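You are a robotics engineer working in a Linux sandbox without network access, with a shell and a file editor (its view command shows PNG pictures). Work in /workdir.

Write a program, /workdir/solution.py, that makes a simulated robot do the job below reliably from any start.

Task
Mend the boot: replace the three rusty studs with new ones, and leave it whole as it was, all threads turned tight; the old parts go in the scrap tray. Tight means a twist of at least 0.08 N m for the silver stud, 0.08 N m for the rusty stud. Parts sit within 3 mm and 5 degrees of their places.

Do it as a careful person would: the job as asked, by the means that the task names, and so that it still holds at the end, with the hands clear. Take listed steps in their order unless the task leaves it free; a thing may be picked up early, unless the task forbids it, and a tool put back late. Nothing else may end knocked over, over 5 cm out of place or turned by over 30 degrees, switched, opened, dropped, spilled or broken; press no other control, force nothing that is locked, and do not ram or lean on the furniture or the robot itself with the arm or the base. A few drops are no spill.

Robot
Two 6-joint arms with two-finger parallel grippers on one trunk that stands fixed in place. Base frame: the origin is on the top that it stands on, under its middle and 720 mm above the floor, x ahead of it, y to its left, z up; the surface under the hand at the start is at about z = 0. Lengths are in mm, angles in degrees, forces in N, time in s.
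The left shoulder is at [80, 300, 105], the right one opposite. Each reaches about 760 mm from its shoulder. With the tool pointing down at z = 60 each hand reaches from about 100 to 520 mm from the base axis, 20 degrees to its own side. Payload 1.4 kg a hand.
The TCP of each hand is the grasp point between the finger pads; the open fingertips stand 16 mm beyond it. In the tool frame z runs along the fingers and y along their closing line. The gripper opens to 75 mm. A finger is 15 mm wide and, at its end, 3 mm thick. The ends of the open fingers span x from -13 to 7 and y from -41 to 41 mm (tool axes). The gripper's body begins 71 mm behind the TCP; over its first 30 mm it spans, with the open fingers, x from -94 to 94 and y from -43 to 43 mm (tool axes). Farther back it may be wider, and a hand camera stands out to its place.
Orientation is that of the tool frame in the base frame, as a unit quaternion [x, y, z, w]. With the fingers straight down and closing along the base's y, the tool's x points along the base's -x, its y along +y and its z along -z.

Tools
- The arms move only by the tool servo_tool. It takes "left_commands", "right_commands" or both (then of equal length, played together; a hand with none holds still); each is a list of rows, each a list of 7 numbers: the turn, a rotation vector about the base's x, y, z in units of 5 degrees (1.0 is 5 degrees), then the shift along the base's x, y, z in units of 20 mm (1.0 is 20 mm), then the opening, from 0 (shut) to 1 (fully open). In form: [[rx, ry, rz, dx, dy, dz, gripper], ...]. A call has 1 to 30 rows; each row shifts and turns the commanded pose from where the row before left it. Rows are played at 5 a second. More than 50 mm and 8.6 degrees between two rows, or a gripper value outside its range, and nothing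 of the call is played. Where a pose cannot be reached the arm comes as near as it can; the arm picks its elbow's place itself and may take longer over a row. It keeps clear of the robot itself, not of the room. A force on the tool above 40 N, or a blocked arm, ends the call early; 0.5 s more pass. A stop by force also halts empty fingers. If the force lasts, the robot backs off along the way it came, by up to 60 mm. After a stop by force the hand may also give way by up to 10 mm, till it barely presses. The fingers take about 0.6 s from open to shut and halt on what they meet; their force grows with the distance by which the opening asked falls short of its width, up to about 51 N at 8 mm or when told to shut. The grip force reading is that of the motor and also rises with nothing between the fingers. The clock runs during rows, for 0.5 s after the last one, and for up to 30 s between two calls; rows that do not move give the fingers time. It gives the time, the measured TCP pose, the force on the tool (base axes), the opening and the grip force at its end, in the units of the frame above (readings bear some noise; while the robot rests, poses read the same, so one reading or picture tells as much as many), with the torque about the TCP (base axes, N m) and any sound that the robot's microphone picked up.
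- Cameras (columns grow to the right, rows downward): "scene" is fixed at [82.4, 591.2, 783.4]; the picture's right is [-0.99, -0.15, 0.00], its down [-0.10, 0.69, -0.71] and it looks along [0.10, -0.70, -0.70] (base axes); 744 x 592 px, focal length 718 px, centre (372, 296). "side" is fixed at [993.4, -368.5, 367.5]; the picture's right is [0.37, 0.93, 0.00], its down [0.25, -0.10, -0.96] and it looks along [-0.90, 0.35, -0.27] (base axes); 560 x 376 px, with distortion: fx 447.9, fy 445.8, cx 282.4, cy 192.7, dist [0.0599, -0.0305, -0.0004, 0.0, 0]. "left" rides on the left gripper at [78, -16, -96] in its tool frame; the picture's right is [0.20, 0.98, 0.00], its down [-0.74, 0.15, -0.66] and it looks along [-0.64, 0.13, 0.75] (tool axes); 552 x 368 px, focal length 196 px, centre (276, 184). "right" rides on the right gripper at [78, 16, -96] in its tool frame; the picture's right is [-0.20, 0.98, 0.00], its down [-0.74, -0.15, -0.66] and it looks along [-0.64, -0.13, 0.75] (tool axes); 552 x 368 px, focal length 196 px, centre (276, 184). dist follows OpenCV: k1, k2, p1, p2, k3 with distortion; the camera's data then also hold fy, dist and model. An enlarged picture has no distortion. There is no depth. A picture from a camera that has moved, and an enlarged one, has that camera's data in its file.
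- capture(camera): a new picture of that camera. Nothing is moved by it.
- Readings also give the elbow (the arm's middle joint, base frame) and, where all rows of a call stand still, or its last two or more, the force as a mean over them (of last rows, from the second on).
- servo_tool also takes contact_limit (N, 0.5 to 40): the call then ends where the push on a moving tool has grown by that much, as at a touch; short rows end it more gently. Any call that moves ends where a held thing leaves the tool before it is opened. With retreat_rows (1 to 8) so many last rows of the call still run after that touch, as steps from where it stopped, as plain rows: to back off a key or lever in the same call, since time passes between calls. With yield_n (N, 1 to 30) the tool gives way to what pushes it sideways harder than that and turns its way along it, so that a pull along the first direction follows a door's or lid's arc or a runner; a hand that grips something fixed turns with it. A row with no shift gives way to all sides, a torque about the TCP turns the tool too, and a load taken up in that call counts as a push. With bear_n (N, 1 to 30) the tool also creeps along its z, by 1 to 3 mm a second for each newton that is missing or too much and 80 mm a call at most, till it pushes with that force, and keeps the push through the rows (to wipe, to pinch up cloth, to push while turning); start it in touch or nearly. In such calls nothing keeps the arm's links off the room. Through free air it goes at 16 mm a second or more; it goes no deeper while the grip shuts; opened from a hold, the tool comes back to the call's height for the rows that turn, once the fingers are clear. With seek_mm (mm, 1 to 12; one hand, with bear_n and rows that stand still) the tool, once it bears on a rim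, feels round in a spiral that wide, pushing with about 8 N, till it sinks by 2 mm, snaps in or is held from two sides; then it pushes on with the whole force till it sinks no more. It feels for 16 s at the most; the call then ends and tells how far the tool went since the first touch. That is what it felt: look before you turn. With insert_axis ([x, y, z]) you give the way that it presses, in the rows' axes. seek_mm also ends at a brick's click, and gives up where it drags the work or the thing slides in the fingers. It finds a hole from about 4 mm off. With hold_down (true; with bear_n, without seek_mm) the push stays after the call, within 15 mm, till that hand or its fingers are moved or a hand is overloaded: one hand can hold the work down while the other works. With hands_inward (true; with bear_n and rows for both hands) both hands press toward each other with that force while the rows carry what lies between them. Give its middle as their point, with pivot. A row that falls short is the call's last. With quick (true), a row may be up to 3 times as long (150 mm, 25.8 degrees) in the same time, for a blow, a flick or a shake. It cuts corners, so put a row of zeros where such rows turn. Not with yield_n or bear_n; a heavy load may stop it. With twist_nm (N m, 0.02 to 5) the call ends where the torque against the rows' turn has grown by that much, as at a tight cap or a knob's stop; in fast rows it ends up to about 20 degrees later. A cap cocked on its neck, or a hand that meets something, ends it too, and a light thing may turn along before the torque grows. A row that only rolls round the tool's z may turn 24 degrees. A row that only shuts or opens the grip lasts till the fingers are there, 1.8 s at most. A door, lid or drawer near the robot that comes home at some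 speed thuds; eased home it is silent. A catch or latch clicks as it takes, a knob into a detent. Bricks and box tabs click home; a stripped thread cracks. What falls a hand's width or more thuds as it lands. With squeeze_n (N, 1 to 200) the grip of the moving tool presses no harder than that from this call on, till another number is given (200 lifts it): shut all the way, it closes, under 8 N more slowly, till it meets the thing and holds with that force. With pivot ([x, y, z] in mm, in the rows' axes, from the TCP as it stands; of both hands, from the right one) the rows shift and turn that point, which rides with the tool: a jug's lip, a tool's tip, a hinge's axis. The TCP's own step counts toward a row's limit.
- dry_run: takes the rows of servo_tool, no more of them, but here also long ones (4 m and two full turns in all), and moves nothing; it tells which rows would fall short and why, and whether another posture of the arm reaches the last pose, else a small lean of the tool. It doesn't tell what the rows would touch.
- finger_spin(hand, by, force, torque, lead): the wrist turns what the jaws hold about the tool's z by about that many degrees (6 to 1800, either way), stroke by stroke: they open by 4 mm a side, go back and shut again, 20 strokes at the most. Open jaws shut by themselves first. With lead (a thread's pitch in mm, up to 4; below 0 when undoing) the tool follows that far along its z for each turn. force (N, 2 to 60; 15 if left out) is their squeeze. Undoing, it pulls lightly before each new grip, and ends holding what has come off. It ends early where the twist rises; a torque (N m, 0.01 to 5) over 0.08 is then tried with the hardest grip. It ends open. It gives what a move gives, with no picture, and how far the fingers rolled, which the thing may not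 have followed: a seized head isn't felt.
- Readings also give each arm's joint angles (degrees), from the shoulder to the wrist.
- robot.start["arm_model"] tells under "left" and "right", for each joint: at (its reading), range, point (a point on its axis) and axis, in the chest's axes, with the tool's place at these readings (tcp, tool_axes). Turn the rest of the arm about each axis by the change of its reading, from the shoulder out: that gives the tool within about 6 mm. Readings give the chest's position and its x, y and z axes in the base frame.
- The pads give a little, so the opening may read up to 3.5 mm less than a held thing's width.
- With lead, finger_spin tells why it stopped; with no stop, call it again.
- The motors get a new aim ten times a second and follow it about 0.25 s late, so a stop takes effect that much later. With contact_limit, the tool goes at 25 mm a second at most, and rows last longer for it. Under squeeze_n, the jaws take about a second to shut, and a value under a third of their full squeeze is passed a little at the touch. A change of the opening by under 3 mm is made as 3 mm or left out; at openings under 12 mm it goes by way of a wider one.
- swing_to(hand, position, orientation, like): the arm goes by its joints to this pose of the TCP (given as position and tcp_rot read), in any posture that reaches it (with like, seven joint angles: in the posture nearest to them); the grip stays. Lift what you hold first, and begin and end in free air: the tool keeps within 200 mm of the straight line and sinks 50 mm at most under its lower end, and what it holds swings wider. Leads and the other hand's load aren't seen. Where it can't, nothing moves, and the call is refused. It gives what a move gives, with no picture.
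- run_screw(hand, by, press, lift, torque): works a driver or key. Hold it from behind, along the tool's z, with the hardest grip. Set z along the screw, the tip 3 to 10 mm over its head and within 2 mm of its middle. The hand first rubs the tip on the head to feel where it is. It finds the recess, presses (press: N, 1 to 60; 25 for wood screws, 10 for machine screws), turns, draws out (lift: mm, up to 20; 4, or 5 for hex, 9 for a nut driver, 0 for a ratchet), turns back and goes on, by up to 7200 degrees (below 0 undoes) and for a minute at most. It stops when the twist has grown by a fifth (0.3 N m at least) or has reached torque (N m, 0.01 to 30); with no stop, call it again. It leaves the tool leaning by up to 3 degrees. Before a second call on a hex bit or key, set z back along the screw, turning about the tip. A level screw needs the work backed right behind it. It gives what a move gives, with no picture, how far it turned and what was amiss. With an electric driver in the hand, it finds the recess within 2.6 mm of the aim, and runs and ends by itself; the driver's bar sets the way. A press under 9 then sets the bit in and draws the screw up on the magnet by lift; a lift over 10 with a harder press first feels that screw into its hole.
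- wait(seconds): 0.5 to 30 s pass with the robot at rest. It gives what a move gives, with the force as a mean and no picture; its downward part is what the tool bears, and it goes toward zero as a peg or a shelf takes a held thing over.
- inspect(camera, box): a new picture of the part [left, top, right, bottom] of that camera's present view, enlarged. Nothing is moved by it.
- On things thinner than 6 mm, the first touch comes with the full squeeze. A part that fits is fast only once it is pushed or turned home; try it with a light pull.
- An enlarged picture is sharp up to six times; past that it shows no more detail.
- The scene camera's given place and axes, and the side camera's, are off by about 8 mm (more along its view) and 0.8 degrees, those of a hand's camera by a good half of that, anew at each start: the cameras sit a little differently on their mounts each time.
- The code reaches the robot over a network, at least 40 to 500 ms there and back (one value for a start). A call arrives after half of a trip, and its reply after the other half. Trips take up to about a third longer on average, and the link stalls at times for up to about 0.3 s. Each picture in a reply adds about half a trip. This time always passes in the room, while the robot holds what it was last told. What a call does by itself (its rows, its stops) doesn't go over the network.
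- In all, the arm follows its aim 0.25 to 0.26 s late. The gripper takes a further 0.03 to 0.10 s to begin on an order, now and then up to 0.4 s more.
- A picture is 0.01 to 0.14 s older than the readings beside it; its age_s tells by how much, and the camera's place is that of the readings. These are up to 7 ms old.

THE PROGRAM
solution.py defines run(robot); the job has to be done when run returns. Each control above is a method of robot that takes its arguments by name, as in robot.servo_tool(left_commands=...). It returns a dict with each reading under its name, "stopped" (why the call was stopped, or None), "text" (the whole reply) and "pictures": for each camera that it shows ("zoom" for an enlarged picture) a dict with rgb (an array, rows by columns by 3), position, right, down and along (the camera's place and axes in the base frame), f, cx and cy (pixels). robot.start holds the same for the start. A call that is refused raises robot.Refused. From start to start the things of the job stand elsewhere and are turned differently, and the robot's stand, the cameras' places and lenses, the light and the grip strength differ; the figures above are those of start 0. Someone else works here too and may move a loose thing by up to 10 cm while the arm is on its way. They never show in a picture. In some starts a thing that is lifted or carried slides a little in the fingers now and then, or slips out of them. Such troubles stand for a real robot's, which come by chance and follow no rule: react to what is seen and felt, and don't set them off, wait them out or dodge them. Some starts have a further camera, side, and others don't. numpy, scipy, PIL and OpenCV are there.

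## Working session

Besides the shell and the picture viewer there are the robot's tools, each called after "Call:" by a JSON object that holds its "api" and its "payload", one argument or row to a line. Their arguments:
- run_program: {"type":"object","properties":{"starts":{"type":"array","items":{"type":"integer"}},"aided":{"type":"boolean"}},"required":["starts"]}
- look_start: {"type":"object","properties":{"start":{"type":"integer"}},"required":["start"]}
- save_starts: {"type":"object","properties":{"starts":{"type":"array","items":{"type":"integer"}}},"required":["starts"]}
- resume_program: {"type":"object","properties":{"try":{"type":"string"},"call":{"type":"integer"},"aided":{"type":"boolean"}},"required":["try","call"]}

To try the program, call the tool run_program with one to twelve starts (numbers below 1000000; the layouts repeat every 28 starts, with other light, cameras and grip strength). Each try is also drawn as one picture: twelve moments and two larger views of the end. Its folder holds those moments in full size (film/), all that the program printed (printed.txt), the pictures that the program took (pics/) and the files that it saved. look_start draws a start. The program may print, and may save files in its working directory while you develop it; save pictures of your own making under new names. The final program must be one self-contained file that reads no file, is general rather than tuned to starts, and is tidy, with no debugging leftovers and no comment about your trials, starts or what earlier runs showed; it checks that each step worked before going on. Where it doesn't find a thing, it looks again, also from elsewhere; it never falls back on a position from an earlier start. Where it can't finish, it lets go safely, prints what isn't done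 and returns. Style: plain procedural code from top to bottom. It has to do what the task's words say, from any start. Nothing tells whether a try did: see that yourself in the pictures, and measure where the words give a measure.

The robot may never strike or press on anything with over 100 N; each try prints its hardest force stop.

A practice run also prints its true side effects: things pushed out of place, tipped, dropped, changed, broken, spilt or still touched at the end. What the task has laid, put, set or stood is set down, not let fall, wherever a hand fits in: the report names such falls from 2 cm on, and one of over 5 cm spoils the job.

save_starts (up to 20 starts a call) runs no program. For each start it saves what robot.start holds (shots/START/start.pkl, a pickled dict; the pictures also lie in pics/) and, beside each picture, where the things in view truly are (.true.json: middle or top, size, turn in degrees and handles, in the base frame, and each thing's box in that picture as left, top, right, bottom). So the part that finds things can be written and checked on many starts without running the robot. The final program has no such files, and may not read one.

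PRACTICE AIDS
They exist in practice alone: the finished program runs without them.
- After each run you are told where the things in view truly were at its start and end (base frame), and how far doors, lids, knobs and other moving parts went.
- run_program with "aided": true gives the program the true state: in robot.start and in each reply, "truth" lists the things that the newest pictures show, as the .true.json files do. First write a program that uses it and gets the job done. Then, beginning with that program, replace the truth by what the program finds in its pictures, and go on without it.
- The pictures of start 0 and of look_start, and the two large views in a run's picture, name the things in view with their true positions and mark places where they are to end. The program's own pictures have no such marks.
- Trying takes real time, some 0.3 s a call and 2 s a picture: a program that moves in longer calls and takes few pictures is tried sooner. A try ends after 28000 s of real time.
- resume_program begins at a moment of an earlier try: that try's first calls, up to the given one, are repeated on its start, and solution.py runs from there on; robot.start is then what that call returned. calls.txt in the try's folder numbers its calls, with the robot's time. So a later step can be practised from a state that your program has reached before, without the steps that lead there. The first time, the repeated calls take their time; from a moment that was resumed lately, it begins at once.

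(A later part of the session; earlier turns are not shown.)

View /workdir/pics/v.png

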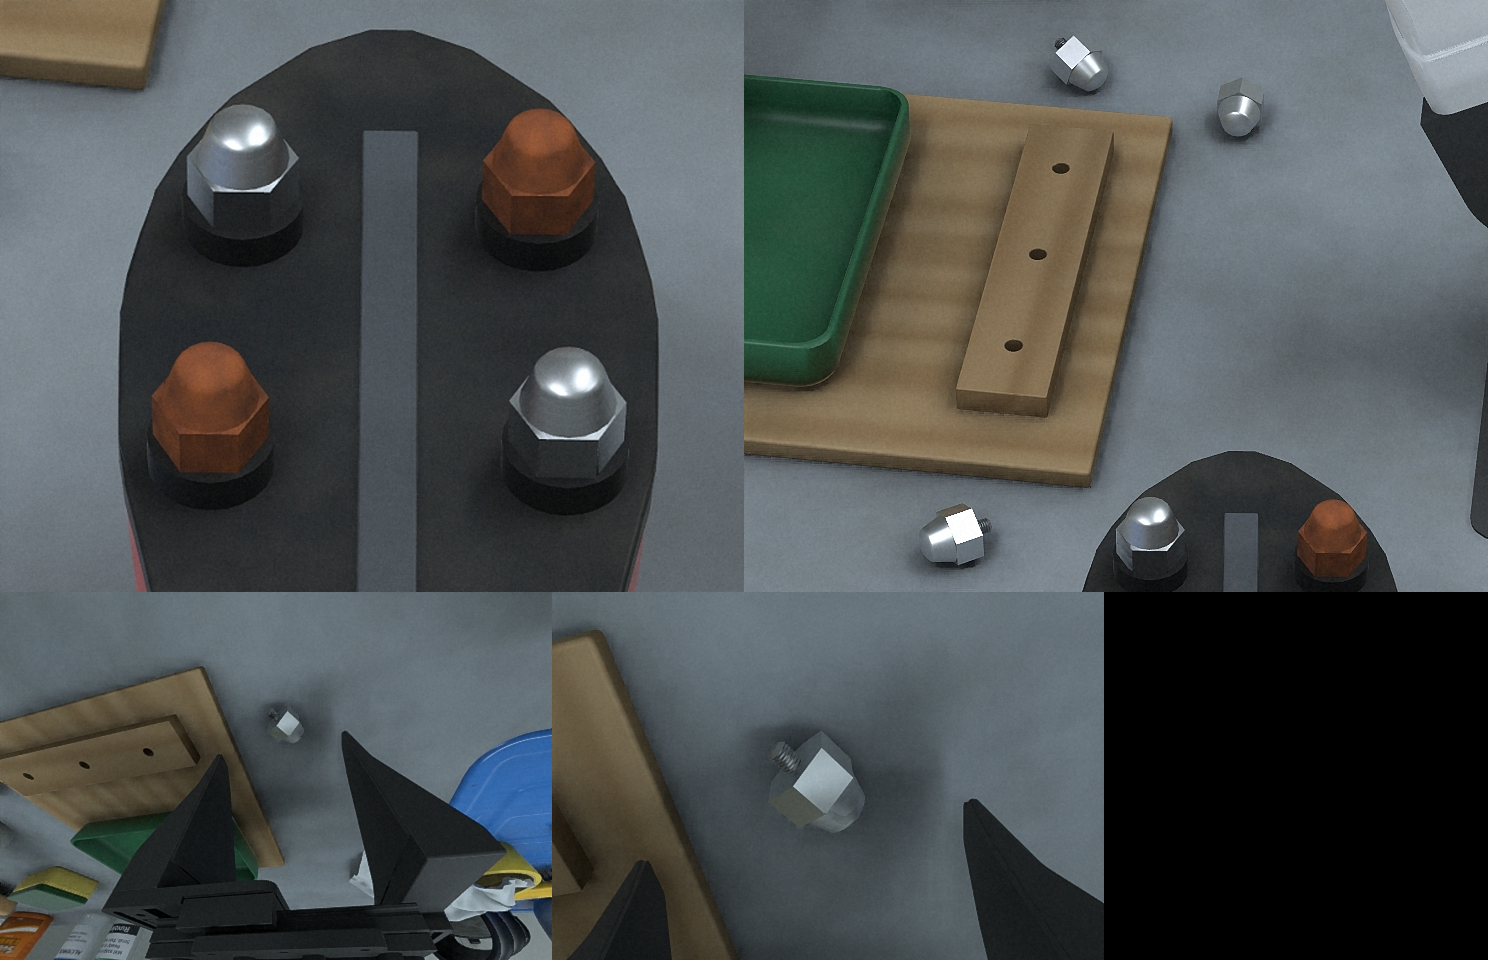

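```bash
cd /workdir; cat > geo.py <<'E'
import json,pickle,numpy as np
from scipy.spatial.transform import Rotation as Rot
rows=[]
for s in range(28):
    t=json.load(open(f'shots/{s}/pics/000_scene.true.json'))['things']
    b=[x for x in t if x['name']=='football boot'][0]
    a=np.radians(b['yaw']); R=np.array([[np.cos(a),-np.sin(a)],[np.sin(a),np.cos(a)]])
    L=[(R.T@(np.array(x['centre'][:2])-b['centre'][:2]),x['name'][0],x['centre']) for x in t if x['name'].endswith(' stud') and x['centre'][2]>100]
    L.sort(key=lambda p:(round(p[0][0]/30),p[0][1]))
    if len(L)==6: rows.append([p[0] for p in L])
    print(s,''.join(p[1] for p in L),[(int(np.hypot(p[2][0]-60,p[2][1]+300)),int(np.hypot(p[2][0]-60,p[2][1]-300))) for p in L if p[1]=='r'], sorted(set(x['name'] for x in t if 'stud' not in x['name'] and 'boot' not in x['name'] and 'tray' not in x['name']))[:0])
print(np.mean(rows,0),np.std(rows,0))
for s in [0,1,5]:
    d=pickle.load(open(f'shots/{s}/start.pkl','rb'))
    for h in ['left','right']:
        m=d['arm_model'][h]
        q=np.array(m['at']); P=np.array(m['point']); A=np.array(m['axis']); tcp=np.array(m['tcp']); T=np.array(m['tool_axes']).T
        ref=np.array([0,0,0,90,90,90,0.])
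        for j in range(6,-1,-1):
            if j==2: continue
            R=Rot.from_rotvec(A[j]/np.linalg.norm(A[j])*(ref[j]-q[j]),degrees=True).as_matrix()
            tcp=R@(tcp-P[j])+P[j]; T=R@T
            for k in range(j+1,7): P[k]=R@(P[k]-P[j])+P[j]; A[k]=R@A[k]
        print(h,np.round(P,1).tolist(),np.round(A,3).tolist(),np.round(tcp,1),np.round(T,3).tolist())
E
python3 geo.py
```

```text
0 rssrrs [(409, 201), (314, 331), (237, 379)] []
1 rssrrs [(390, 243), (271, 372), (211, 396)] []
2 rssrrs [(468, 199), (360, 324), (291, 342)] []
3 rssrrs [(466, 182), (374, 313), (297, 345)] []
4 rssrrs [(414, 201), (362, 323), (283, 381)] []
5 rssrrs [(446, 160), (361, 288), (283, 340)] []
6 rssrrs [(478, 210), (379, 333), (304, 350)] []
7 rssrrs [(425, 183), (371, 302), (292, 362)] []
8 rssrrs [(388, 239), (392, 345), (329, 412)] []
9 rssrrs [(457, 203), (382, 335), (302, 370)] []
10 rssrrs [(423, 200), (362, 328), (283, 379)] []
11 rssrrs [(499, 142), (399, 273), (325, 304)] []
12 rssrrs [(472, 289), (403, 412), (323, 425)] []
13 rssrrs [(395, 219), (313, 348), (234, 398)] []
14 rssrrs [(448, 200), (330, 327), (267, 347)] []
15 rssrrs [(438, 181), (359, 313), (280, 360)] []
16 rssrrs [(419, 207), (336, 339), (256, 384)] []
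17 rssrrs [(366, 237), (270, 364), (193, 417)] []
18 rssrrs [(448, 167), (333, 301), (267, 338)] []
19 rssrrs [(415, 198), (299, 332), (234, 369)] []
20 rssrrs [(463, 208), (361, 335), (287, 355)] []
21 rssrrs [(442, 165), (351, 294), (273, 345)] []
22 rssrrs [(450, 219), (357, 349), (280, 373)] []
23 rssrrs [(407, 205), (346, 327), (267, 383)] []
24 rssrrs [(379, 247), (273, 380), (201, 415)] []
25 rssrrs [(355, 271), (254, 405), (180, 441)] []
26 rssrrs [(351, 270), (273, 400), (194, 448)] []
27 rssrrs [(418, 186), (321, 315), (246, 365)] []
[[-98.45793199 -21.37627037]
 [-98.4915138   21.59536522]
 [ 24.61883318 -29.95783095]
 [ 24.46347307  30.15322243]
 [ 81.56708084 -25.94259816]
 [ 81.36875269  26.0079569 ]] [[0.41265059 0.64839332]
 [0.41833493 0.67700367]
 [0.44758134 0.41189804]
 [0.43002584 0.4152765 ]
 [0.39240115 0.62365439]
 [0.39649991 0.61357947]]
left [[60.0, 300.0, -40.9], [80.0, 300.0, -0.0], [80.0, 300.0, -0.0], [80.0, 300.0, 264.0], [325.0, 300.0, 324.0], [364.5, 299.9, 250.1], [325.0, 300.0, 214.7]] [[0.0, 0.0, -1.0], [0.0, 1.0, 0.0], [0.0, 0.0, 0.0], [0.0, 1.0, -0.0], [0.0, 1.0, -0.0], [1.0, -0.0, -0.0], [0.0, 0.0, 1.0]] [281.  300.   83.7] [[-1.0, 0.0, -0.0], [0.0, 1.0, -0.0], [0.0, 0.0, -1.0]]
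right [[60.0, -300.0, -40.9], [80.0, -300.0, 0.0], [80.0, -300.0, 0.0], [80.0, -299.9, 264.0], [324.9, -300.0, 324.1], [364.5, -300.0, 250.0], [325.0, -299.9, 214.8]] [[0.0, 0.0, 1.0], [-0.0, 1.0, 0.0], [0.0, 0.0, 0.0], [-0.0, 1.0, 0.0], [-0.0, 1.0, -0.0], [-1.0, -0.0, -0.0], [0.0, -0.0, -1.0]] [ 281.  -300.    83.8] [[-1.0, -0.0, 0.0], [-0.0, 1.0, -0.0], [-0.0, -0.0, -1.0]]
left [[60.0, 300.0, -40.9], [80.0, 300.0, 0.0], [80.0, 300.0, 0.0], [80.0, 300.0, 264.0], [325.0, 300.0, 324.0], [364.5, 299.9, 250.0], [325.0, 300.0, 214.7]] [[0.0, 0.0, -1.0], [0.0, 1.0, 0.0], [0.0, 0.0, 0.0], [0.0, 1.0, 0.0], [0.0, 1.0, -0.0], [1.0, -0.0, -0.0], [0.0, -0.0, 1.0]] [281.  300.   83.7] [[-1.0, 0.0, -0.0], [0.0, 1.0, 0.0], [0.0, 0.0, -1.0]]
right [[60.0, -300.0, -40.9], [80.0, -300.0, 0.0], [80.0, -300.0, 0.0], [80.0, -300.0, 264.0], [325.0, -300.0, 324.0], [364.5, -300.0, 250.0], [325.0, -300.0, 214.7]] [[0.0, 0.0, 1.0], [-0.0, 1.0, 0.0], [0.0, 0.0, 0.0], [-0.0, 1.0, 0.0], [-0.0, 1.0, 0.0], [-1.0, -0.0, 0.0], [-0.0, -0.0, -1.0]] [ 281.  -300.    83.7] [[-1.0, -0.0, -0.0], [-0.0, 1.0, -0.0], [0.0, -0.0, -1.0]]
left [[60.0, 300.0, -40.9], [80.0, 300.0, -0.0], [80.0, 300.0, -0.0], [80.0, 299.9, 264.0], [325.0, 300.0, 324.0], [364.5, 300.1, 250.0], [325.0, 300.0, 214.7]] [[0.0, 0.0, -1.0], [-0.0, 1.0, 0.0], [0.0, 0.0, 0.0], [-0.0, 1.0, 0.0], [-0.0, 1.0, 0.0], [1.0, 0.0, 0.0], [-0.0, 0.0, 1.0]] [281.  300.1  83.7] [[-1.0, -0.0, 0.0], [-0.0, 1.0, -0.0], [-0.0, 0.0, -1.0]]
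right [[60.0, -300.0, -40.9], [80.0, -300.0, -0.0], [80.0, -300.0, -0.0], [80.0, -300.0, 264.1], [324.9, -300.0, 324.0], [364.4, -300.0, 250.0], [324.9, -300.0, 214.7]] [[0.0, 0.0, 1.0], [-0.0, 1.0, 0.0], [0.0, 0.0, 0.0], [-0.0, 1.0, 0.0], [-0.0, 1.0, -0.0], [-1.0, -0.0, 0.0], [-0.0, -0.0, -1.0]] [ 281.  -300.    83.7] [[-1.0, -0.0, -0.0], [-0.0, 1.0, -0.0], [0.0, 0.0, -1.0]]
```

```bash
mkdir -p /workdir/dev; cd /workdir; cat > dev/lib.py <<'E'
import numpy as np, cv2, pickle, os, json
from scipy.spatial.transform import Rotation as Rot
from scipy.optimize import least_squares

DOWN = np.diag([-1.0, 1.0, -1.0])
BASE = {'left': np.array([60.0, 300.0]), 'right': np.array([60.0, -300.0])}
S = {}

def rv(v): return Rot.from_rotvec(np.asarray(v, float), degrees=True).as_matrix()
def vr(R): return Rot.from_matrix(R).as_rotvec(degrees=True)
def unit(v):
    v = np.asarray(v, float); return v / np.linalg.norm(v)

def init(robot, model=None):
    S['robot'] = robot; S['r'] = robot.start; S['n'] = 0
    S['model'] = model or robot.start.get('arm_model')
    S['grip'] = {h: min(1.0, robot.start[h + '_grip_width'] / 75) if h + '_grip_width' in robot.start else 1.0 for h in BASE}

def pose(h):
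    r = S['r']; return np.array(r[h + '_position']), Rot.from_quat(r[h + '_tcp_rot']).as_matrix()

def show(h, tag=''):
    r = S['r']; p, R = pose(h)
    print(tag, 't', r['time'], p, 'z', np.round(R[:, 2], 3), 'yaw', round(np.degrees(np.arctan2(-R[1, 0], -R[0, 0])), 1), 'F', r[h + '_force'], 'T', r[h + '_wrist_torque'], 'w', r[h + '_grip_width'], r[h + '_finger_force'], 'q', r[h + '_joint angles'], r['stopped'])

def extra():
    r = S['r']
    for l in r['text'].split('\n'):
        if not l.startswith(('left_', 'right_', 'time', 'chest')): print('    |', l)

def call(name, **k):
    r = getattr(S['robot'], name)(**k)
    if 'time' in r: S['r'] = r
    return r

def fk(h, q):
    m = S['model'][h]; p = np.array(m['tcp']); R = np.array(m['tool_axes']).T
    for j in (6, 5, 4, 3, 1, 0):
        T = rv(unit(m['axis'][j]) * (q[j] - m['at'][j])); p = T @ (p - m['point'][j]) + m['point'][j]; R = T @ R
    return p + [0, 0, 105], R

def ik(h, p, R, q0=None):
    idx = [0, 1, 3, 4, 5, 6]
    az = np.degrees(np.arctan2(p[1] - BASE[h][1], p[0] - BASE[h][0]))
    q0 = np.array([az * (1 if h == 'right' else -1), 15, 0, 90, 60, 90, 0.0]) if q0 is None else np.array(q0, float)
    def res(x):
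        q = np.zeros(7); q[idx] = x; a, B = fk(h, q)
        return np.r_[a - p, 3 * vr(B @ R.T)]
    s = least_squares(res, q0[idx], method='lm'); q = np.zeros(7); q[idx] = s.x
    return q, np.linalg.norm(s.fun)

def azim(h, p): return np.degrees(np.arctan2(p[1] - BASE[h][1], p[0] - BASE[h][0]))

def orient(h, p, roll=0.0, lean=0.0):
    """Tool down, camera toward the arm's base (roll 0), leaning outward."""
    return rv([0, 0, azim(h, p)]) @ rv([0, -lean, 0]) @ rv([0, 0, roll]) @ DOWN

def least_lean(h, p, roll=0.0):
    for lean in range(0, 90, 2):
        q, e = ik(h, p, orient(h, p, roll, lean))
        if e < 0.5 and q[4] < 85: return lean
    return 90

def step(h, dp=(0, 0, 0), dr=(0, 0, 0), grip=None, speed=30.0, turn=7.0, rest=0, **k):
    if grip is not None: S['grip'][h] = grip
    dp = np.asarray(dp, float); dr = np.asarray(dr, float)
    n = max(1, int(np.ceil(max(np.linalg.norm(dp) / speed, np.linalg.norm(dr) / turn))))
    rows = [[*(dr / n / 5), *(dp / n / 20), S['grip'][h]]] * n + [[0] * 6 + [S['grip'][h]]] * rest
    rows = [[float(x) for x in r] for r in rows]
    for i in range(0, len(rows), 30):
        r = call('servo_tool', **{h + '_commands': rows[i:i + 30]}, **k)
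        if r['stopped']: break
    return r

def move(h, p, R=None, tol=1.0, tries=3, **k):
    for i in range(tries):
        p0, R0 = pose(h); dp = np.asarray(p) - p0; dr = vr(R @ R0.T) if R is not None else np.zeros(3)
        if i and np.linalg.norm(dp) < tol and np.linalg.norm(dr) < 0.7: break
        g = 1.0 if i == 0 else 0.8
        r = step(h, g * dp, g * dr, **k)
        if r['stopped']: break
    return S['r']

def snap(cam, tag, box=None):
    r = call('capture', camera=cam) if box is None else call('inspect', camera=cam, box=[int(round(b)) for b in box])
    pic = r['pictures'][cam if box is None else 'zoom']
    d = dict(pic); d['reading'] = {k: v for k, v in S['r'].items() if k not in ('pictures', 'text')}; d['truth'] = r.get('truth'); d['cam'] = cam
    pickle.dump(d, open(f'{tag}.pkl', 'wb'))
    return pic

def project(c, P):
    d = np.asarray(P, float) - c['position']; z = d @ c['along']
    return np.stack([c['cx'] + c['f'] * (d @ c['right']) / z, c['cy'] + c['f'] * (d @ c['down']) / z], -1)

def studs(truth, kind=None):
    return [t for t in truth if t['name'].endswith(' stud') and (kind is None or t['name'].startswith(kind))]
E
cat > dev/mk.sh <<'E'
#!/bin/bash
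cd /workdir; cat "$@" > solution.py; python3 -m py_compile solution.py
E
chmod +x dev/mk.sh
cat > dev/e1.py <<'E'

def run(robot):
    init(robot)
    print(os.path.exists('/workdir/dev/lib.py'))
    T = robot.start['truth']
    rusty = sorted([np.array(t['centre']) for t in studs(T, 'rusty')], key=lambda c: c[1])
    h = 'right'
    p = np.array([250, -200, 150.])
    step(h, [0, 0, 20])
    move(h, p, orient(h, p)); show(h)
    p = np.array([215, -215, 70.])
    move(h, p, orient(h, p,roll=0)); show(h)
    for g in (1, 0.6, 0.25, 0):
        step(h, grip=g, rest=3); show(h)
        snap(h, f'fing{g}')
        snap(h, f'fingz{g}', [196, 110, 380, 233])
    snap(h, 'fingzz', [240, 125, 332, 186])
    step(h, grip=1, rest=3)
    p = np.array([215, -215, 175.]); move(h, p, orient(h, p, 0, least_lean(h, p)))
    for i, c in enumerate(rusty[:2]):
        for z in (200, 165):
            p = np.r_[c[:2], z]
            move(h, p, orient(h, p, 0, least_lean(h, p))); show(h)
            snap(h, f'boot{i}_{z}')
            snap(h, f'bootz{i}_{z}', [196, 70, 380, 193])
E
dev/mk.sh dev/lib.py dev/e1.py
```

```text
(no output)
```

Call:
{"api": "run_program", "payload": {
  "starts": [0],
  "aided": true
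}}

```text
start 0: the program ran to its end; ended at 28 s after 41 calls; force stops 0; side effects: none; picture: runs/005_start0/film.png
truly, at the start (base frame, mm): football boot middle [147.0, 11.0, 57.0], turned -83.0 degrees; silver stud middle [266.0, -432.0, 9.0], turned 24.0 degrees; silver stud middle [157.0, 112.0, 120.0], turned -83.0 degrees; silver stud middle [120.0, -17.0, 120.0], turned -83.0 degrees; silver stud middle [200.0, -413.0, 9.0], turned -180.0 degrees; silver stud middle [264.0, -169.0, 9.0], turned 124.0 degrees; silver stud middle [183.0, -66.0, 120.0], turned -83.0 degrees; rusty stud middle [114.0, 106.0, 120.0], turned -83.0 degrees; rusty stud middle [180.0, -9.0, 120.0], turned -83.0 degrees; rusty stud middle [131.0, -73.0, 120.0], turned -83.0 degrees; scrap tray top [375.0, -305.0, 12.0], turned -90.0 degrees; black right sandal middle [416.0, 310.0, 40.0], turned 136.0 degrees; scrap tray middle [375.0, -305.0, 19.0], turned -90.0 degrees; stud board middle [335.0, -305.0, 9.0], turned -90.0 degrees; pale blue toothbrush middle [415.0, 141.0, 7.0], turned 95.0 degrees; steel pump dish middle [630.0, 292.0, 95.0], slid to -0.0 (shut 0.0, open 6.0)
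truly, at the end (base frame, mm): football boot middle [147.0, 11.0, 57.0], turned -83.0 degrees; silver stud middle [266.0, -432.0, 9.0], turned 24.0 degrees; silver stud middle [157.0, 112.0, 120.0], turned -83.0 degrees; silver stud middle [120.0, -17.0, 120.0], turned -83.0 degrees; silver stud middle [200.0, -413.0, 9.0], turned -180.0 degrees; silver stud middle [264.0, -169.0, 9.0], turned 124.0 degrees; silver stud middle [183.0, -66.0, 120.0], turned -83.0 degrees; rusty stud middle [114.0, 106.0, 120.0], turned -83.0 degrees; rusty stud middle [180.0, -9.0, 120.0], turned -83.0 degrees; rusty stud middle [131.0, -73.0, 120.0], turned -83.0 degrees; scrap tray top [375.0, -305.0, 12.0], turned -90.0 degrees; black right sandal middle [416.0, 310.0, 40.0], turned 136.0 degrees; pale blue toothbrush middle [415.0, 141.0, 7.0], turned 95.0 degrees; steel pump dish middle [630.0, 292.0, 95.0], slid to -0.0 (shut 0.0, open 6.0); steel pump collar middle [630.0, 292.0, 48.0], turned -81.0 degrees; glass pump bottle middle [630.0, 292.0, 40.0], turned -81.0 degrees
truly, parts that move: steel pump dish slides from 0 (shut) to 6 (open) mm: -0 at the start, -0 to -0 on the way, -0 at the end
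True
 t 3.3 [ 249.5 -199.9  150. ] z [-0.009 -0.004 -1.   ] yaw 27.8 F [3.3, 1.2, 1.7] T [0.02, 0.06, 0.01] w 75.0 0.1 q [27.8, -2.3, 0.0, 101.2, 81.6, 90.0, -0.1] None
 t 6.0 [ 214.6 -215.1   69.4] z [ 0.002 -0.001 -1.   ] yaw 28.7 F [1.3, 1.3, 0.5] T [-0.03, 0.04, -0.03] w 75.0 0.0 q [28.8, -10.1, 0.0, 126.5, 63.5, 90.1, 0.1] None
 t 7.4 [ 214.6 -215.2   69.4] z [ 0.002 -0.001 -1.   ] yaw 28.7 F [0.9, 1.3, 1.3] T [0.01, 0.05, -0.04] w 75.0 0.1 q [28.8, -10.1, 0.0, 126.5, 63.5, 90.1, 0.1] None
 t 9.2 [ 214.7 -215.3   69.8] z [ 0.008  0.002 -1.   ] yaw 28.7 F [1.7, 1.2, 1.3] T [0.01, 0.05, -0.02] w 45.1 0.1 q [28.7, -10.4, 0.0, 126.6, 63.5, 90.1, 0.0] None
 t 10.9 [ 214.5 -215.2   69.8] z [ 0.006 -0.    -1.   ] yaw 28.9 F [1.0, 0.3, 0.4] T [0.0, 0.01, -0.02] w 18.9 0.1 q [28.9, -10.4, 0.0, 126.6, 63.5, 90.2, 0.1] None
 t 12.7 [ 214.8 -215.1   69.7] z [ 0.008  0.    -1.   ] yaw 28.8 F [0.7, 0.5, 0.5] T [0.02, 0.02, -0.01] w 0.0 39.4 q [28.9, -10.4, 0.0, 126.6, 63.4, 90.2, 0.1] None
 t 21.2 [130.3 -72.8 201.2] z [ 0.05   0.168 -0.985] yaw 72.5 F [0.0, -0.4, -0.5] T [-0.02, 0.01, -0.02] w 75.0 0.0 q [72.7, -4.6, 0.0, 90.5, 84.0, 89.8, 0.2] None
 t 23.3 [130.7 -72.4 164.7] z [-0.002  0.003 -1.   ] yaw 73.0 F [0.4, -1.0, 0.5] T [0.02, 0.04, -0.04] w 75.0 0.1 q [72.7, 2.7, 0.0, 92.8, 84.5, 89.8, -0.3] None
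 t 26.2 [181.4  -8.5 197.1] z [ 0.078  0.181 -0.98 ] yaw 67.4 F [1.2, 3.5, 3.0] T [-0.05, -0.02, 0.01] w 75.0 0.0 q [67.5, 11.3, 0.0, 74.6, 82.7, 90.1, 0.0] None
 t 28.2 [179.2  -9.5 165. ] z [ 0.03   0.073 -0.997] yaw 67.4 F [-1.3, -2.3, -1.2] T [0.0, -0.05, -0.03] w 75.0 0.1 q [67.7, 15.7, 0.0, 76.9, 82.8, 90.0, 0.3] None
```

```bash
cd /workdir; cat > dev/sheet.py <<'E'
import sys,pickle,cv2,numpy as np
def load(f):
    if f.endswith('.pkl'): return pickle.load(open(f,'rb'))['rgb'][:,:,::-1].copy()
    return cv2.imread(f)
def sheet(ims,cols,out='/workdir/pics/v.png',scale=1.0):
    H=max(i.shape[0] for i in ims); W=max(i.shape[1] for i in ims)
    ims=[np.pad(i,((0,H-i.shape[0]),(0,W-i.shape[1]),(0,0))) for i in ims]
    while len(ims)%cols: ims.append(ims[0]*0)
    a=np.vstack([np.hstack(ims[i:i+cols]) for i in range(0,len(ims),cols)])
    if scale!=1: a=cv2.resize(a,None,fx=scale,fy=scale,interpolation=cv2.INTER_AREA)
    cv2.imwrite(out,a)
if __name__=='__main__':
    cols=int(sys.argv[1]); sc=float(sys.argv[2]); ims=[]
    for f in sys.argv[3:]:
        i=load(f); cv2.putText(i,f.split('/')[-1][:-4],(4,16),0,0.55,(0,255,255),1); ims.append(i)
    sheet(ims,cols,scale=sc)
E
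cd runs/005_start0; python3 ../../dev/sheet.py 3 1 fingz1.pkl fingz0.25.pkl fingzz.pkl fing0.pkl boot0_200.pkl boot0_165.pkl boot1_200.pkl boot1_165.pkl bootz1_165.pkl
```

```text
(no output)
```

View /workdir/pics/v.png

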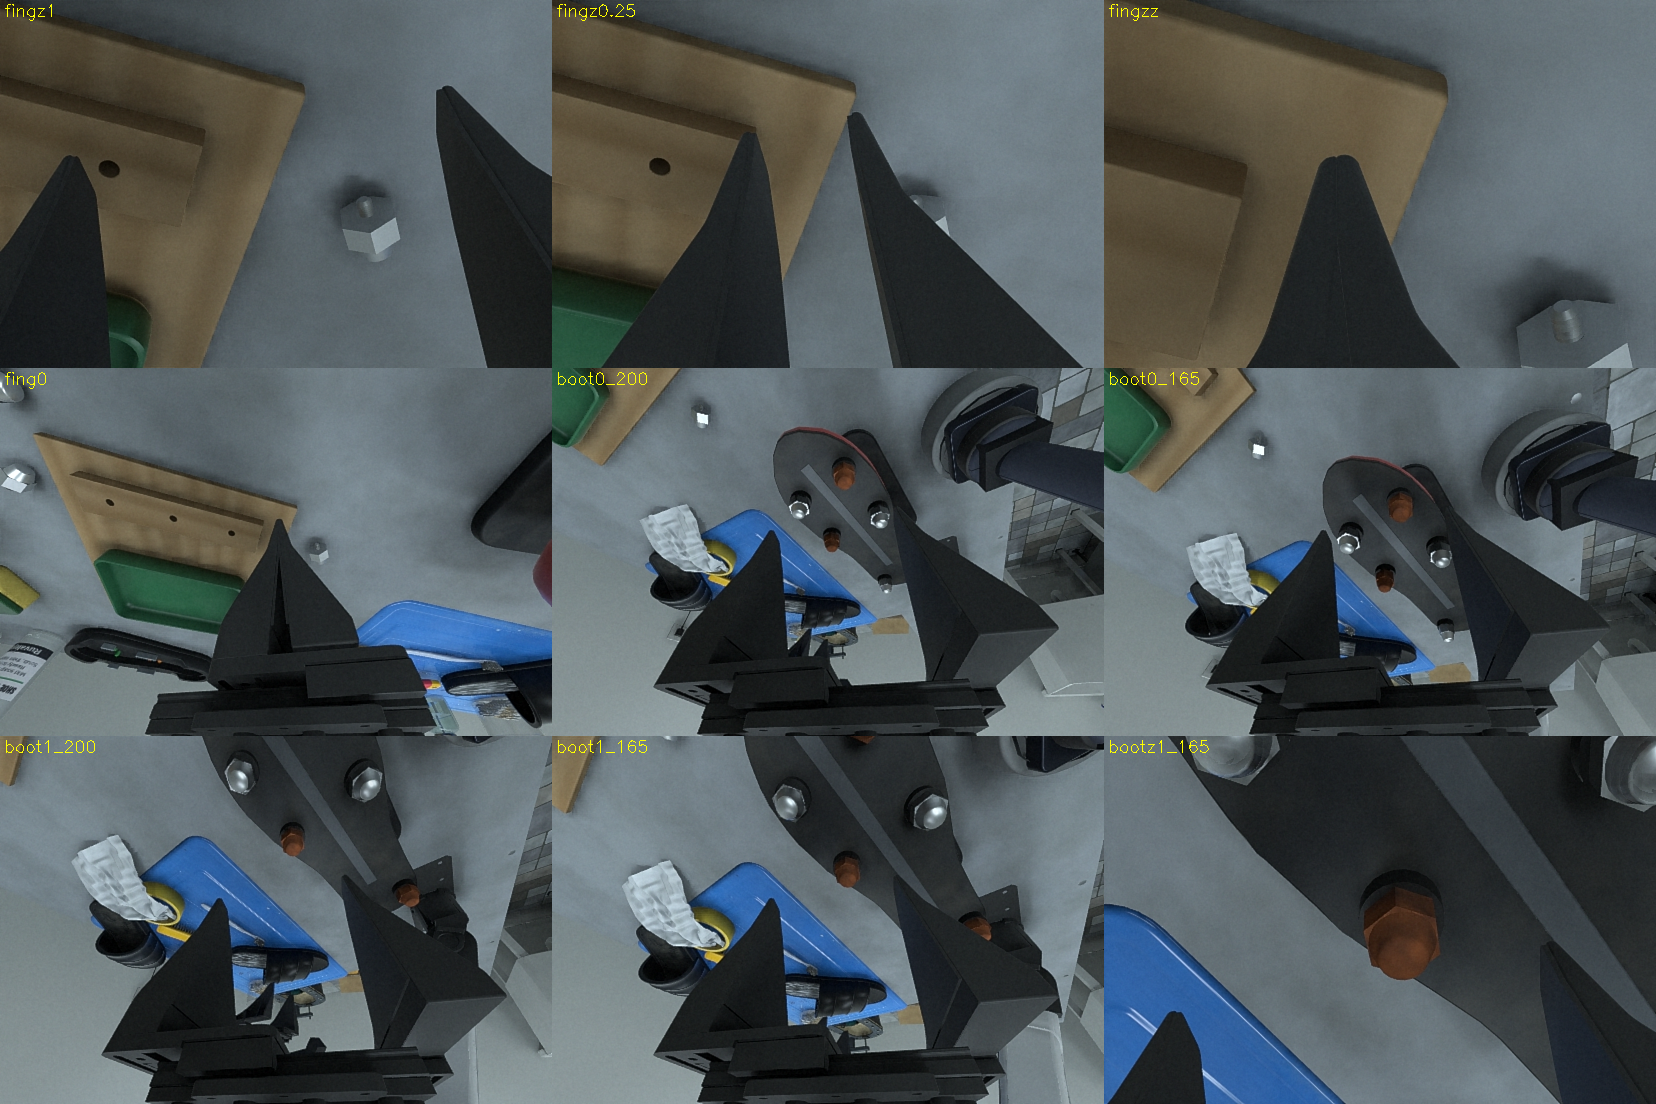

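```bash
cd /workdir; python3 - <<'E'
import pickle,numpy as np
from scipy.spatial.transform import Rotation as Rot
for s in range(0,28,3):
    d=pickle.load(open(f'shots/{s}/start.pkl','rb'))
    o=[]
    for h in ['left','right']:
        c=d['pictures'][h]; R=Rot.from_quat(d[h+'_tcp_rot']).as_matrix()
        o+=[c['f'],c['cx'],c['cy'],'dist' in c,np.round(R.T@(c['position']-d[h+'_position']),1),np.round(R.T@c['along'],3)]
    print(s,*o,'dist' in d['pictures']['scene'])
E
cat > dev/e2.py <<'E'

def zbox(c, P, w, aspect):
    u = project(c, P); return [u[0]-w/2, u[1]-w/2/aspect, u[0]+w/2, u[1]+w/2/aspect]

def run(robot):
    init(robot)
    T = robot.start['truth']; sc = robot.start['pictures']['scene']
    b = [t for t in T if t['name'] == 'football boot'][0]
    rusty = sorted([np.array(t['centre']) for t in studs(T, 'rusty')], key=lambda c: c[1])
    h = 'right'
    step(h, [0, 0, 25]); step('left', [0, 0, 40])
    p = np.array([300, 400, 180.]); move('left', p, orient('left', p, 0, 20))
    snap('scene', 'boot', zbox(sc, np.r_[b['centre'][:2], 108], 240, 744/592))
    for i, c in enumerate(rusty): snap('scene', f'rusty{i}', zbox(sc, c, 124, 744/592))
    for i, t in enumerate(studs(T, 'silver')):
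        if t['centre'][2] < 50: snap('scene', f'loose{i}', zbox(sc, t['centre'], 124, 744/592))
    bd = [t for t in T if t['name'] == 'stud board'][0]
    snap('scene', 'board', zbox(sc, bd['centre'], 240, 744/592))
    # hands facing each other
    p = np.array([330, -40, 290.]); move(h, p, rv([0,0,60]) @ rv([0,-80,0]) @ DOWN); show(h)
    p = np.array([345, 45, 290.]); move('left', p, rv([0,0,-30]) @ rv([0,-80,0]) @ rv([0,0,-90]) @ DOWN); show('left')
    for g in (1, 0.25):
        step(h, grip=g, rest=3); step('left', grip=g, rest=3)
        snap('left', f'L{g}'); snap('right', f'R{g}')
        snap('scene', f'S{g}', zbox(sc, pose(h)[0], 160, 744/592))
        snap('scene', f'SL{g}', zbox(sc, pose('left')[0], 160, 744/592))
E
dev/mk.sh dev/lib.py dev/e2.py
```

```text
0 196.1 276.0 184.0 False [ 78.5 -17.3 -96.1] [-0.642  0.132  0.755] 196.1 276.0 184.0 False [ 77.7  16.1 -95.7] [-0.644 -0.131  0.754] False
3 196.1 276.0 184.0 False [ 77.8 -17.3 -96. ] [-0.641  0.134  0.755] 196.1 276.0 184.0 False [ 77.8  16.8 -95.8] [-0.643 -0.132  0.754] False
6 196.1 276.0 184.0 False [ 77.3 -15.8 -96.2] [-0.642  0.132  0.755] 196.1 276.0 184.0 False [ 78.7  16.5 -95.8] [-0.641 -0.132  0.756] False
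9 196.1 276.0 184.0 False [ 77.8 -17.1 -96.1] [-0.644  0.132  0.753] 196.1 276.0 184.0 False [ 77.9  16.6 -95.9] [-0.644 -0.133  0.753] False
12 196.1 276.0 184.0 False [ 77.9 -17.2 -95.8] [-0.643  0.132  0.754] 196.1 276.0 184.0 False [ 77.9  16.7 -96. ] [-0.643 -0.132  0.754] False
15 196.1 276.0 184.0 False [ 77.1 -16.1 -96. ] [-0.644  0.132  0.753] 196.1 276.0 184.0 False [ 78.5  16.5 -95.9] [-0.643 -0.134  0.754] False
18 196.1 276.0 184.0 False [ 79.  -17.  -95.8] [-0.643  0.133  0.754] 196.1 276.0 184.0 False [ 77.2  16.4 -96. ] [-0.643 -0.133  0.754] False
21 196.1 276.0 184.0 False [ 78.7 -17.  -96.1] [-0.643  0.134  0.755] 196.1 276.0 184.0 False [ 77.5  16.4 -95.9] [-0.642 -0.132  0.755] False
24 196.1 276.0 184.0 False [ 78.2 -16.6 -96. ] [-0.645  0.134  0.752] 196.1 276.0 184.0 False [ 78.   16.8 -95.8] [-0.645 -0.131  0.753] False
27 196.1 276.0 184.0 False [ 77.5 -16.4 -95.9] [-0.646  0.132  0.752] 196.1 276.0 184.0 False [ 78.2  16.8 -96. ] [-0.645 -0.134  0.752] False
```

Call:
{"api": "run_program", "payload": {
  "starts": [1],
  "aided": true
}}

```text
start 1: the program ran to its end; ended at 38 s after 31 calls; force stops 0; side effects: none; picture: runs/006_start1/film.png
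truly, at the start (base frame, mm): football boot middle [153.0, -22.0, 57.0], turned -106.0 degrees; silver stud middle [209.0, -384.0, 9.0], turned -96.0 degrees; silver stud middle [201.0, 66.0, 120.0], turned -106.0 degrees; silver stud middle [117.0, -38.0, 120.0], turned -106.0 degrees; silver stud middle [320.0, -212.0, 9.0], turned -115.0 degrees; silver stud middle [249.0, -484.0, 9.0], turned -106.0 degrees; silver stud middle [156.0, -108.0, 120.0], turned -106.0 degrees; rusty stud middle [159.0, 78.0, 120.0], turned -106.0 degrees; rusty stud middle [175.0, -54.0, 120.0], turned -106.0 degrees; rusty stud middle [106.0, -94.0, 120.0], turned -106.0 degrees; scrap tray top [368.0, -349.0, 12.0], turned 49.0 degrees; black right sandal middle [416.0, 260.0, 40.0], turned 136.0 degrees; scrap tray middle [368.0, -349.0, 19.0], turned 49.0 degrees; stud board middle [332.0, -368.0, 9.0], turned -87.0 degrees; cotton swab middle [568.0, 389.0, 27.0], turned -74.0 degrees; cotton swab middle [565.0, 396.0, 23.0], turned -99.0 degrees
truly, at the end (base frame, mm): football boot middle [153.0, -22.0, 57.0], turned -106.0 degrees; silver stud middle [209.0, -384.0, 9.0], turned -96.0 degrees; silver stud middle [201.0, 66.0, 120.0], turned -106.0 degrees; silver stud middle [117.0, -38.0, 120.0], turned -106.0 degrees; silver stud middle [320.0, -212.0, 9.0], turned -115.0 degrees; silver stud middle [249.0, -484.0, 9.0], turned -106.0 degrees; silver stud middle [156.0, -108.0, 120.0], turned -106.0 degrees; rusty stud middle [159.0, 78.0, 120.0], turned -106.0 degrees; rusty stud middle [175.0, -54.0, 120.0], turned -106.0 degrees; rusty stud middle [106.0, -94.0, 120.0], turned -106.0 degrees; scrap tray top [368.0, -349.0, 12.0], turned 49.0 degrees; pale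 blue toothbrush middle [415.0, 91.0, 7.0], turned 95.0 degrees; yellow tape roll middle [480.0, -48.0, 15.0], turned -50.0 degrees; white wipe middle [475.0, -91.0, 30.0], its own corners [[470.0, -13.0, 26.0], [408.0, -155.0, 2.0], [522.0, -179.0, 0.0], [494.0, -19.0, 24.0]], 58% lying open; yellow hand brush middle [520.0, 62.0, 12.0], turned -73.0 degrees; black right sandal middle [416.0, 260.0, 40.0], turned 136.0 degrees
 t 17.8 [330.1 -39.4 289.5] z [ 0.49   0.854 -0.173] yaw 59.4 F [0.7, 0.6, 2.1] T [-0.02, 0.07, -0.01] w 75.0 0.1 q [33.0, -25.4, 0.0, 121.8, 4.8, 63.4, -4.9] None
 t 25.1 [347.   48.3 292.6] z [ 0.859 -0.483 -0.169] yaw -119.3 F [0.8, 1.7, 1.2] T [-0.16, 0.18, -0.16] w 75.0 0.1 q [59.7, -22.6, 0.0, 129.4, -5.6, 119.9, -83.9] None
```

```bash
cd /workdir/runs/006_start1; python3 ../../dev/sheet.py 3 0.8 boot.pkl board.pkl loose1.pkl S0.25.pkl SL0.25.pkl L0.25.pkl
```

```text
Traceback (most recent call last):
  File "/workdir/runs/006_start1/../../dev/sheet.py", line 15, in <module>
    i=load(f); cv2.putText(i,f.split('/')[-1][:-4],(4,16),0,0.55,(0,255,255),1); ims.append(i)
  File "/workdir/runs/006_start1/../../dev/sheet.py", line 3, in load
    if f.endswith('.pkl'): return pickle.load(open(f,'rb'))['rgb'][:,:,::-1].copy()
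                                              ~~~~^^^^^^^^
FileNotFoundError: [Errno 2] No such file or directory: 'loose1.pkl'
```

View /workdir/pics/v.png

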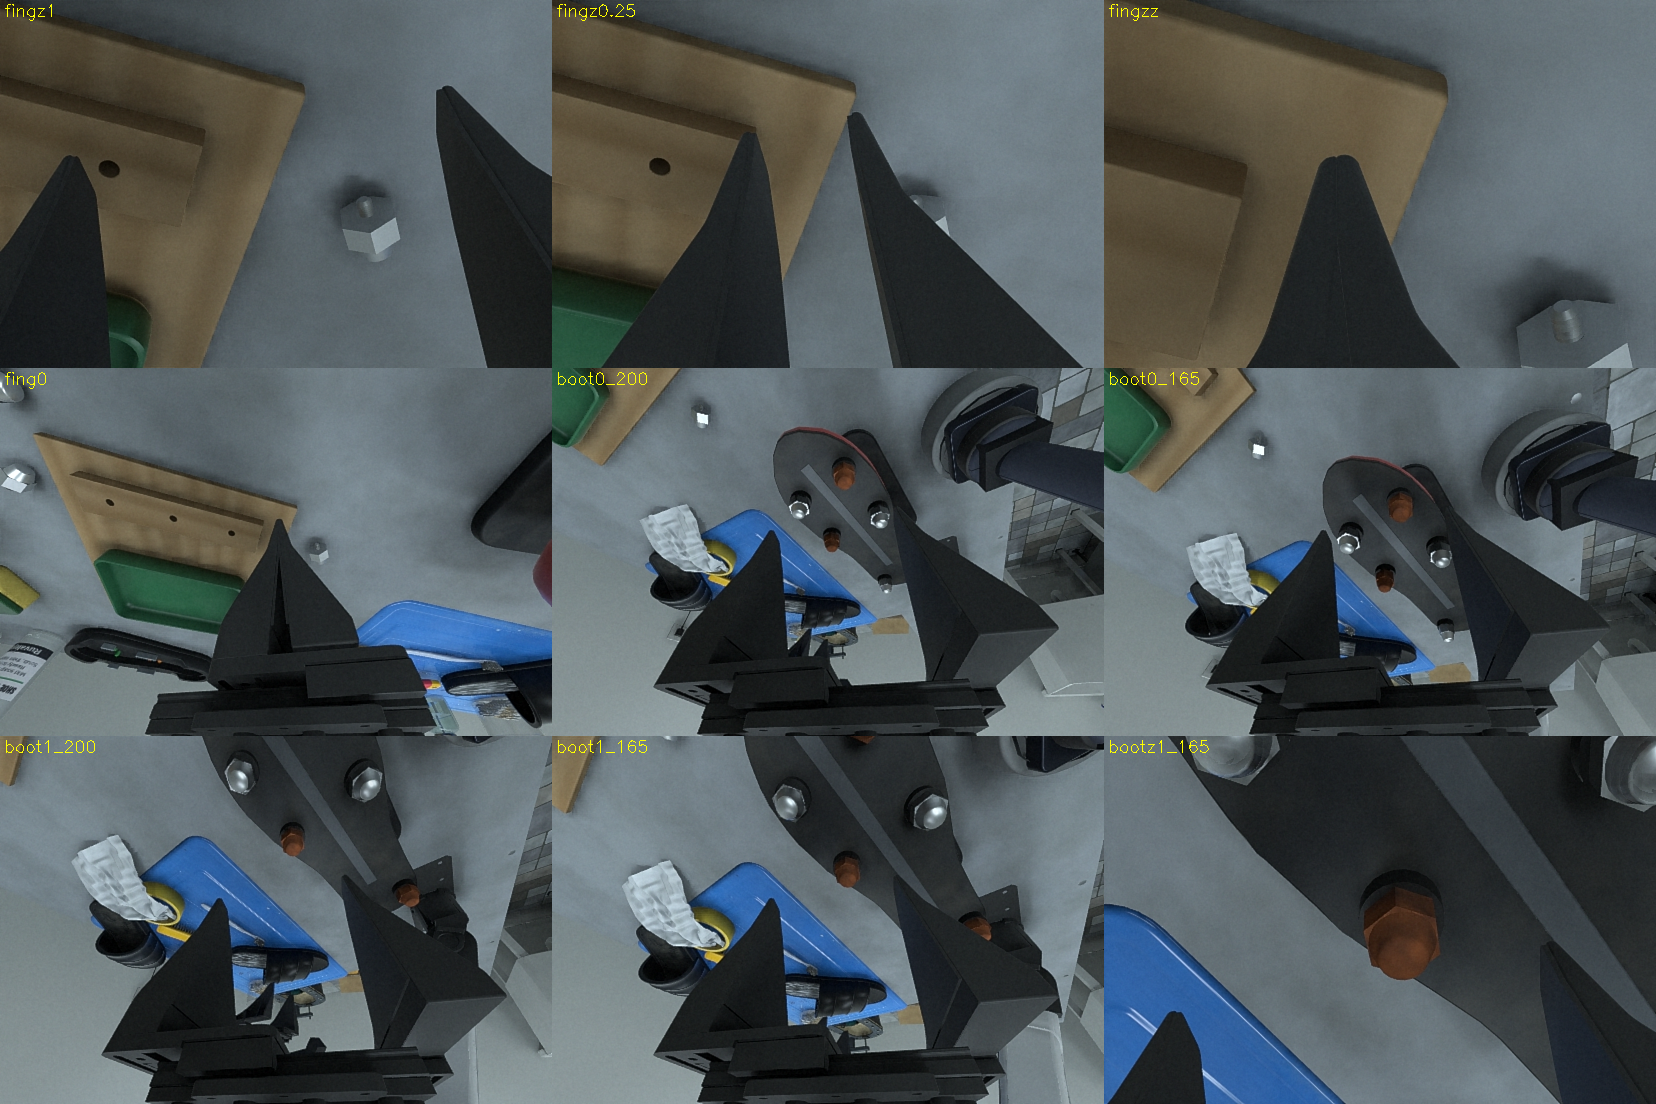

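```bash
cd /workdir/runs/006_start1; ls *.pkl; python3 ../../dev/sheet.py 3 0.8 boot.pkl board.pkl loose3.pkl S0.25.pkl SL0.25.pkl L0.25.pkl && echo ok
```

```text
L0.25.pkl
L1.pkl
R0.25.pkl
R1.pkl
S0.25.pkl
S1.pkl
SL0.25.pkl
SL1.pkl
board.pkl
boot.pkl
loose0.pkl
loose3.pkl
loose4.pkl
rusty0.pkl
rusty1.pkl
rusty2.pkl
ok
```

View /workdir/pics/v.png

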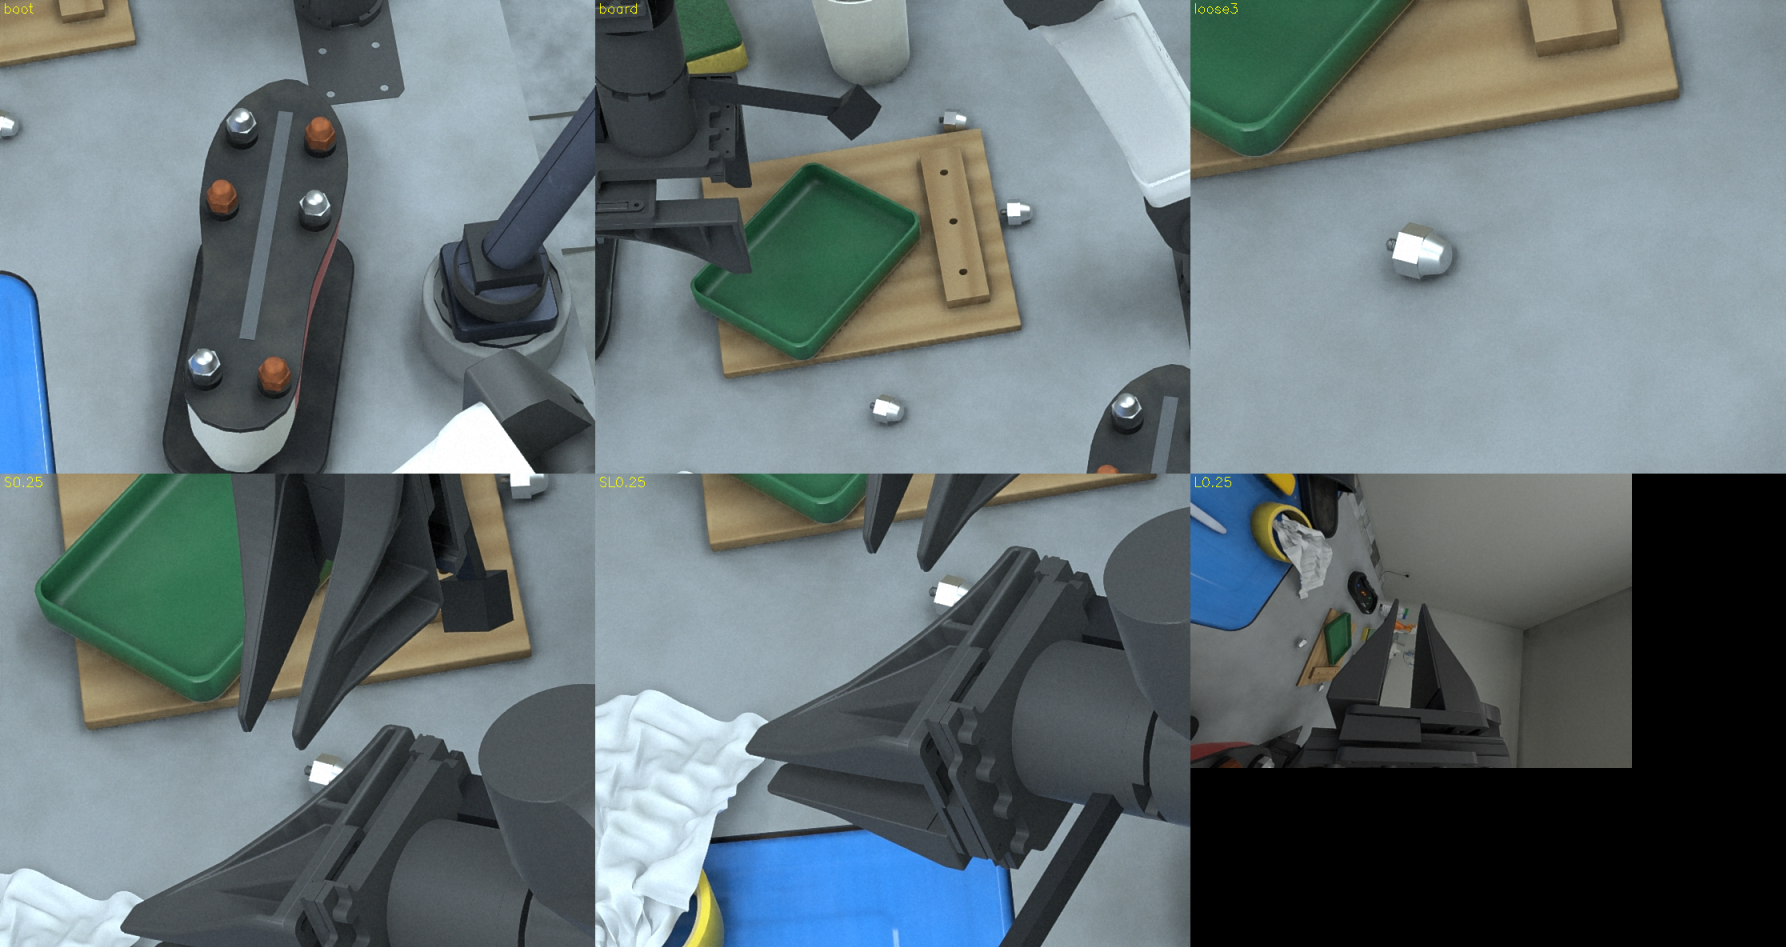

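```bash
cd /workdir; cat > dev/e3.py <<'E'

def zbox(c, P, w, aspect):
    u = project(c, P); return [u[0]-w/2, u[1]-w/2/aspect, u[0]+w/2, u[1]+w/2/aspect]

def run(robot):
    init(robot)
    T = robot.start['truth']; sc = robot.start['pictures']['scene']
    b = [t for t in T if t['name'] == 'football boot'][0]
    rusty = sorted([np.array(t['centre']) for t in studs(T, 'rusty')], key=lambda c: c[1])
    h = 'right'
    step(h, [0, 0, 25])
    snap('scene', 'boot', zbox(sc, np.r_[b['centre'][:2], 108], 290, 744/592))
    p = np.array([400, -120, 260.])
    y = unit(sc['position'] - p); z = unit(np.cross(y, [0,0,1])); 
    if z[0] < 0: z = -z
    for yy in (y, -y):
        R = np.c_[np.cross(yy, z), yy, z]; q, e = ik(h, p, R); print(np.round(q), e)
        if abs(q[6]) < 110: break
    move(h, p, R, grip=0); show(h)
    snap('scene', 'fside', zbox(sc, p - 25*z, 124, 744/592))
    snap('scene', 'fside2', zbox(sc, p - 90*z, 330, 744/592))
    c = rusty[0]
    p = np.r_[c[:2], 250] + [20, -60, 0]
    R = rv([0,0,azim(h,p)]) @ rv([0,-88,0]) @ rv([0,0,90]) @ DOWN
    move(h, p, R, grip=1); 
    p[2] = 165; move(h, p, R); show(h)
    pic = snap(h, 'sidev')
    im = pic['rgb'].astype(int); m = ((im[...,0] > 1.6*im[...,1]) & (im[...,1] > 1.25*im[...,2]) & (im[...,0] > 50)).astype(np.uint8)
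    n, lab, st, cen = cv2.connectedComponentsWithStats(m); u0 = project(pic, c)
    k = min([i for i in range(1, n) if st[i,4] > 40], key=lambda i: np.linalg.norm(cen[i]-u0)); u = cen[k]
    snap(h, 'sidez', [u[0]-46, u[1]-31, u[0]+46, u[1]+30])
E
dev/mk.sh dev/lib.py dev/e3.py
```

```text
(no output)
```

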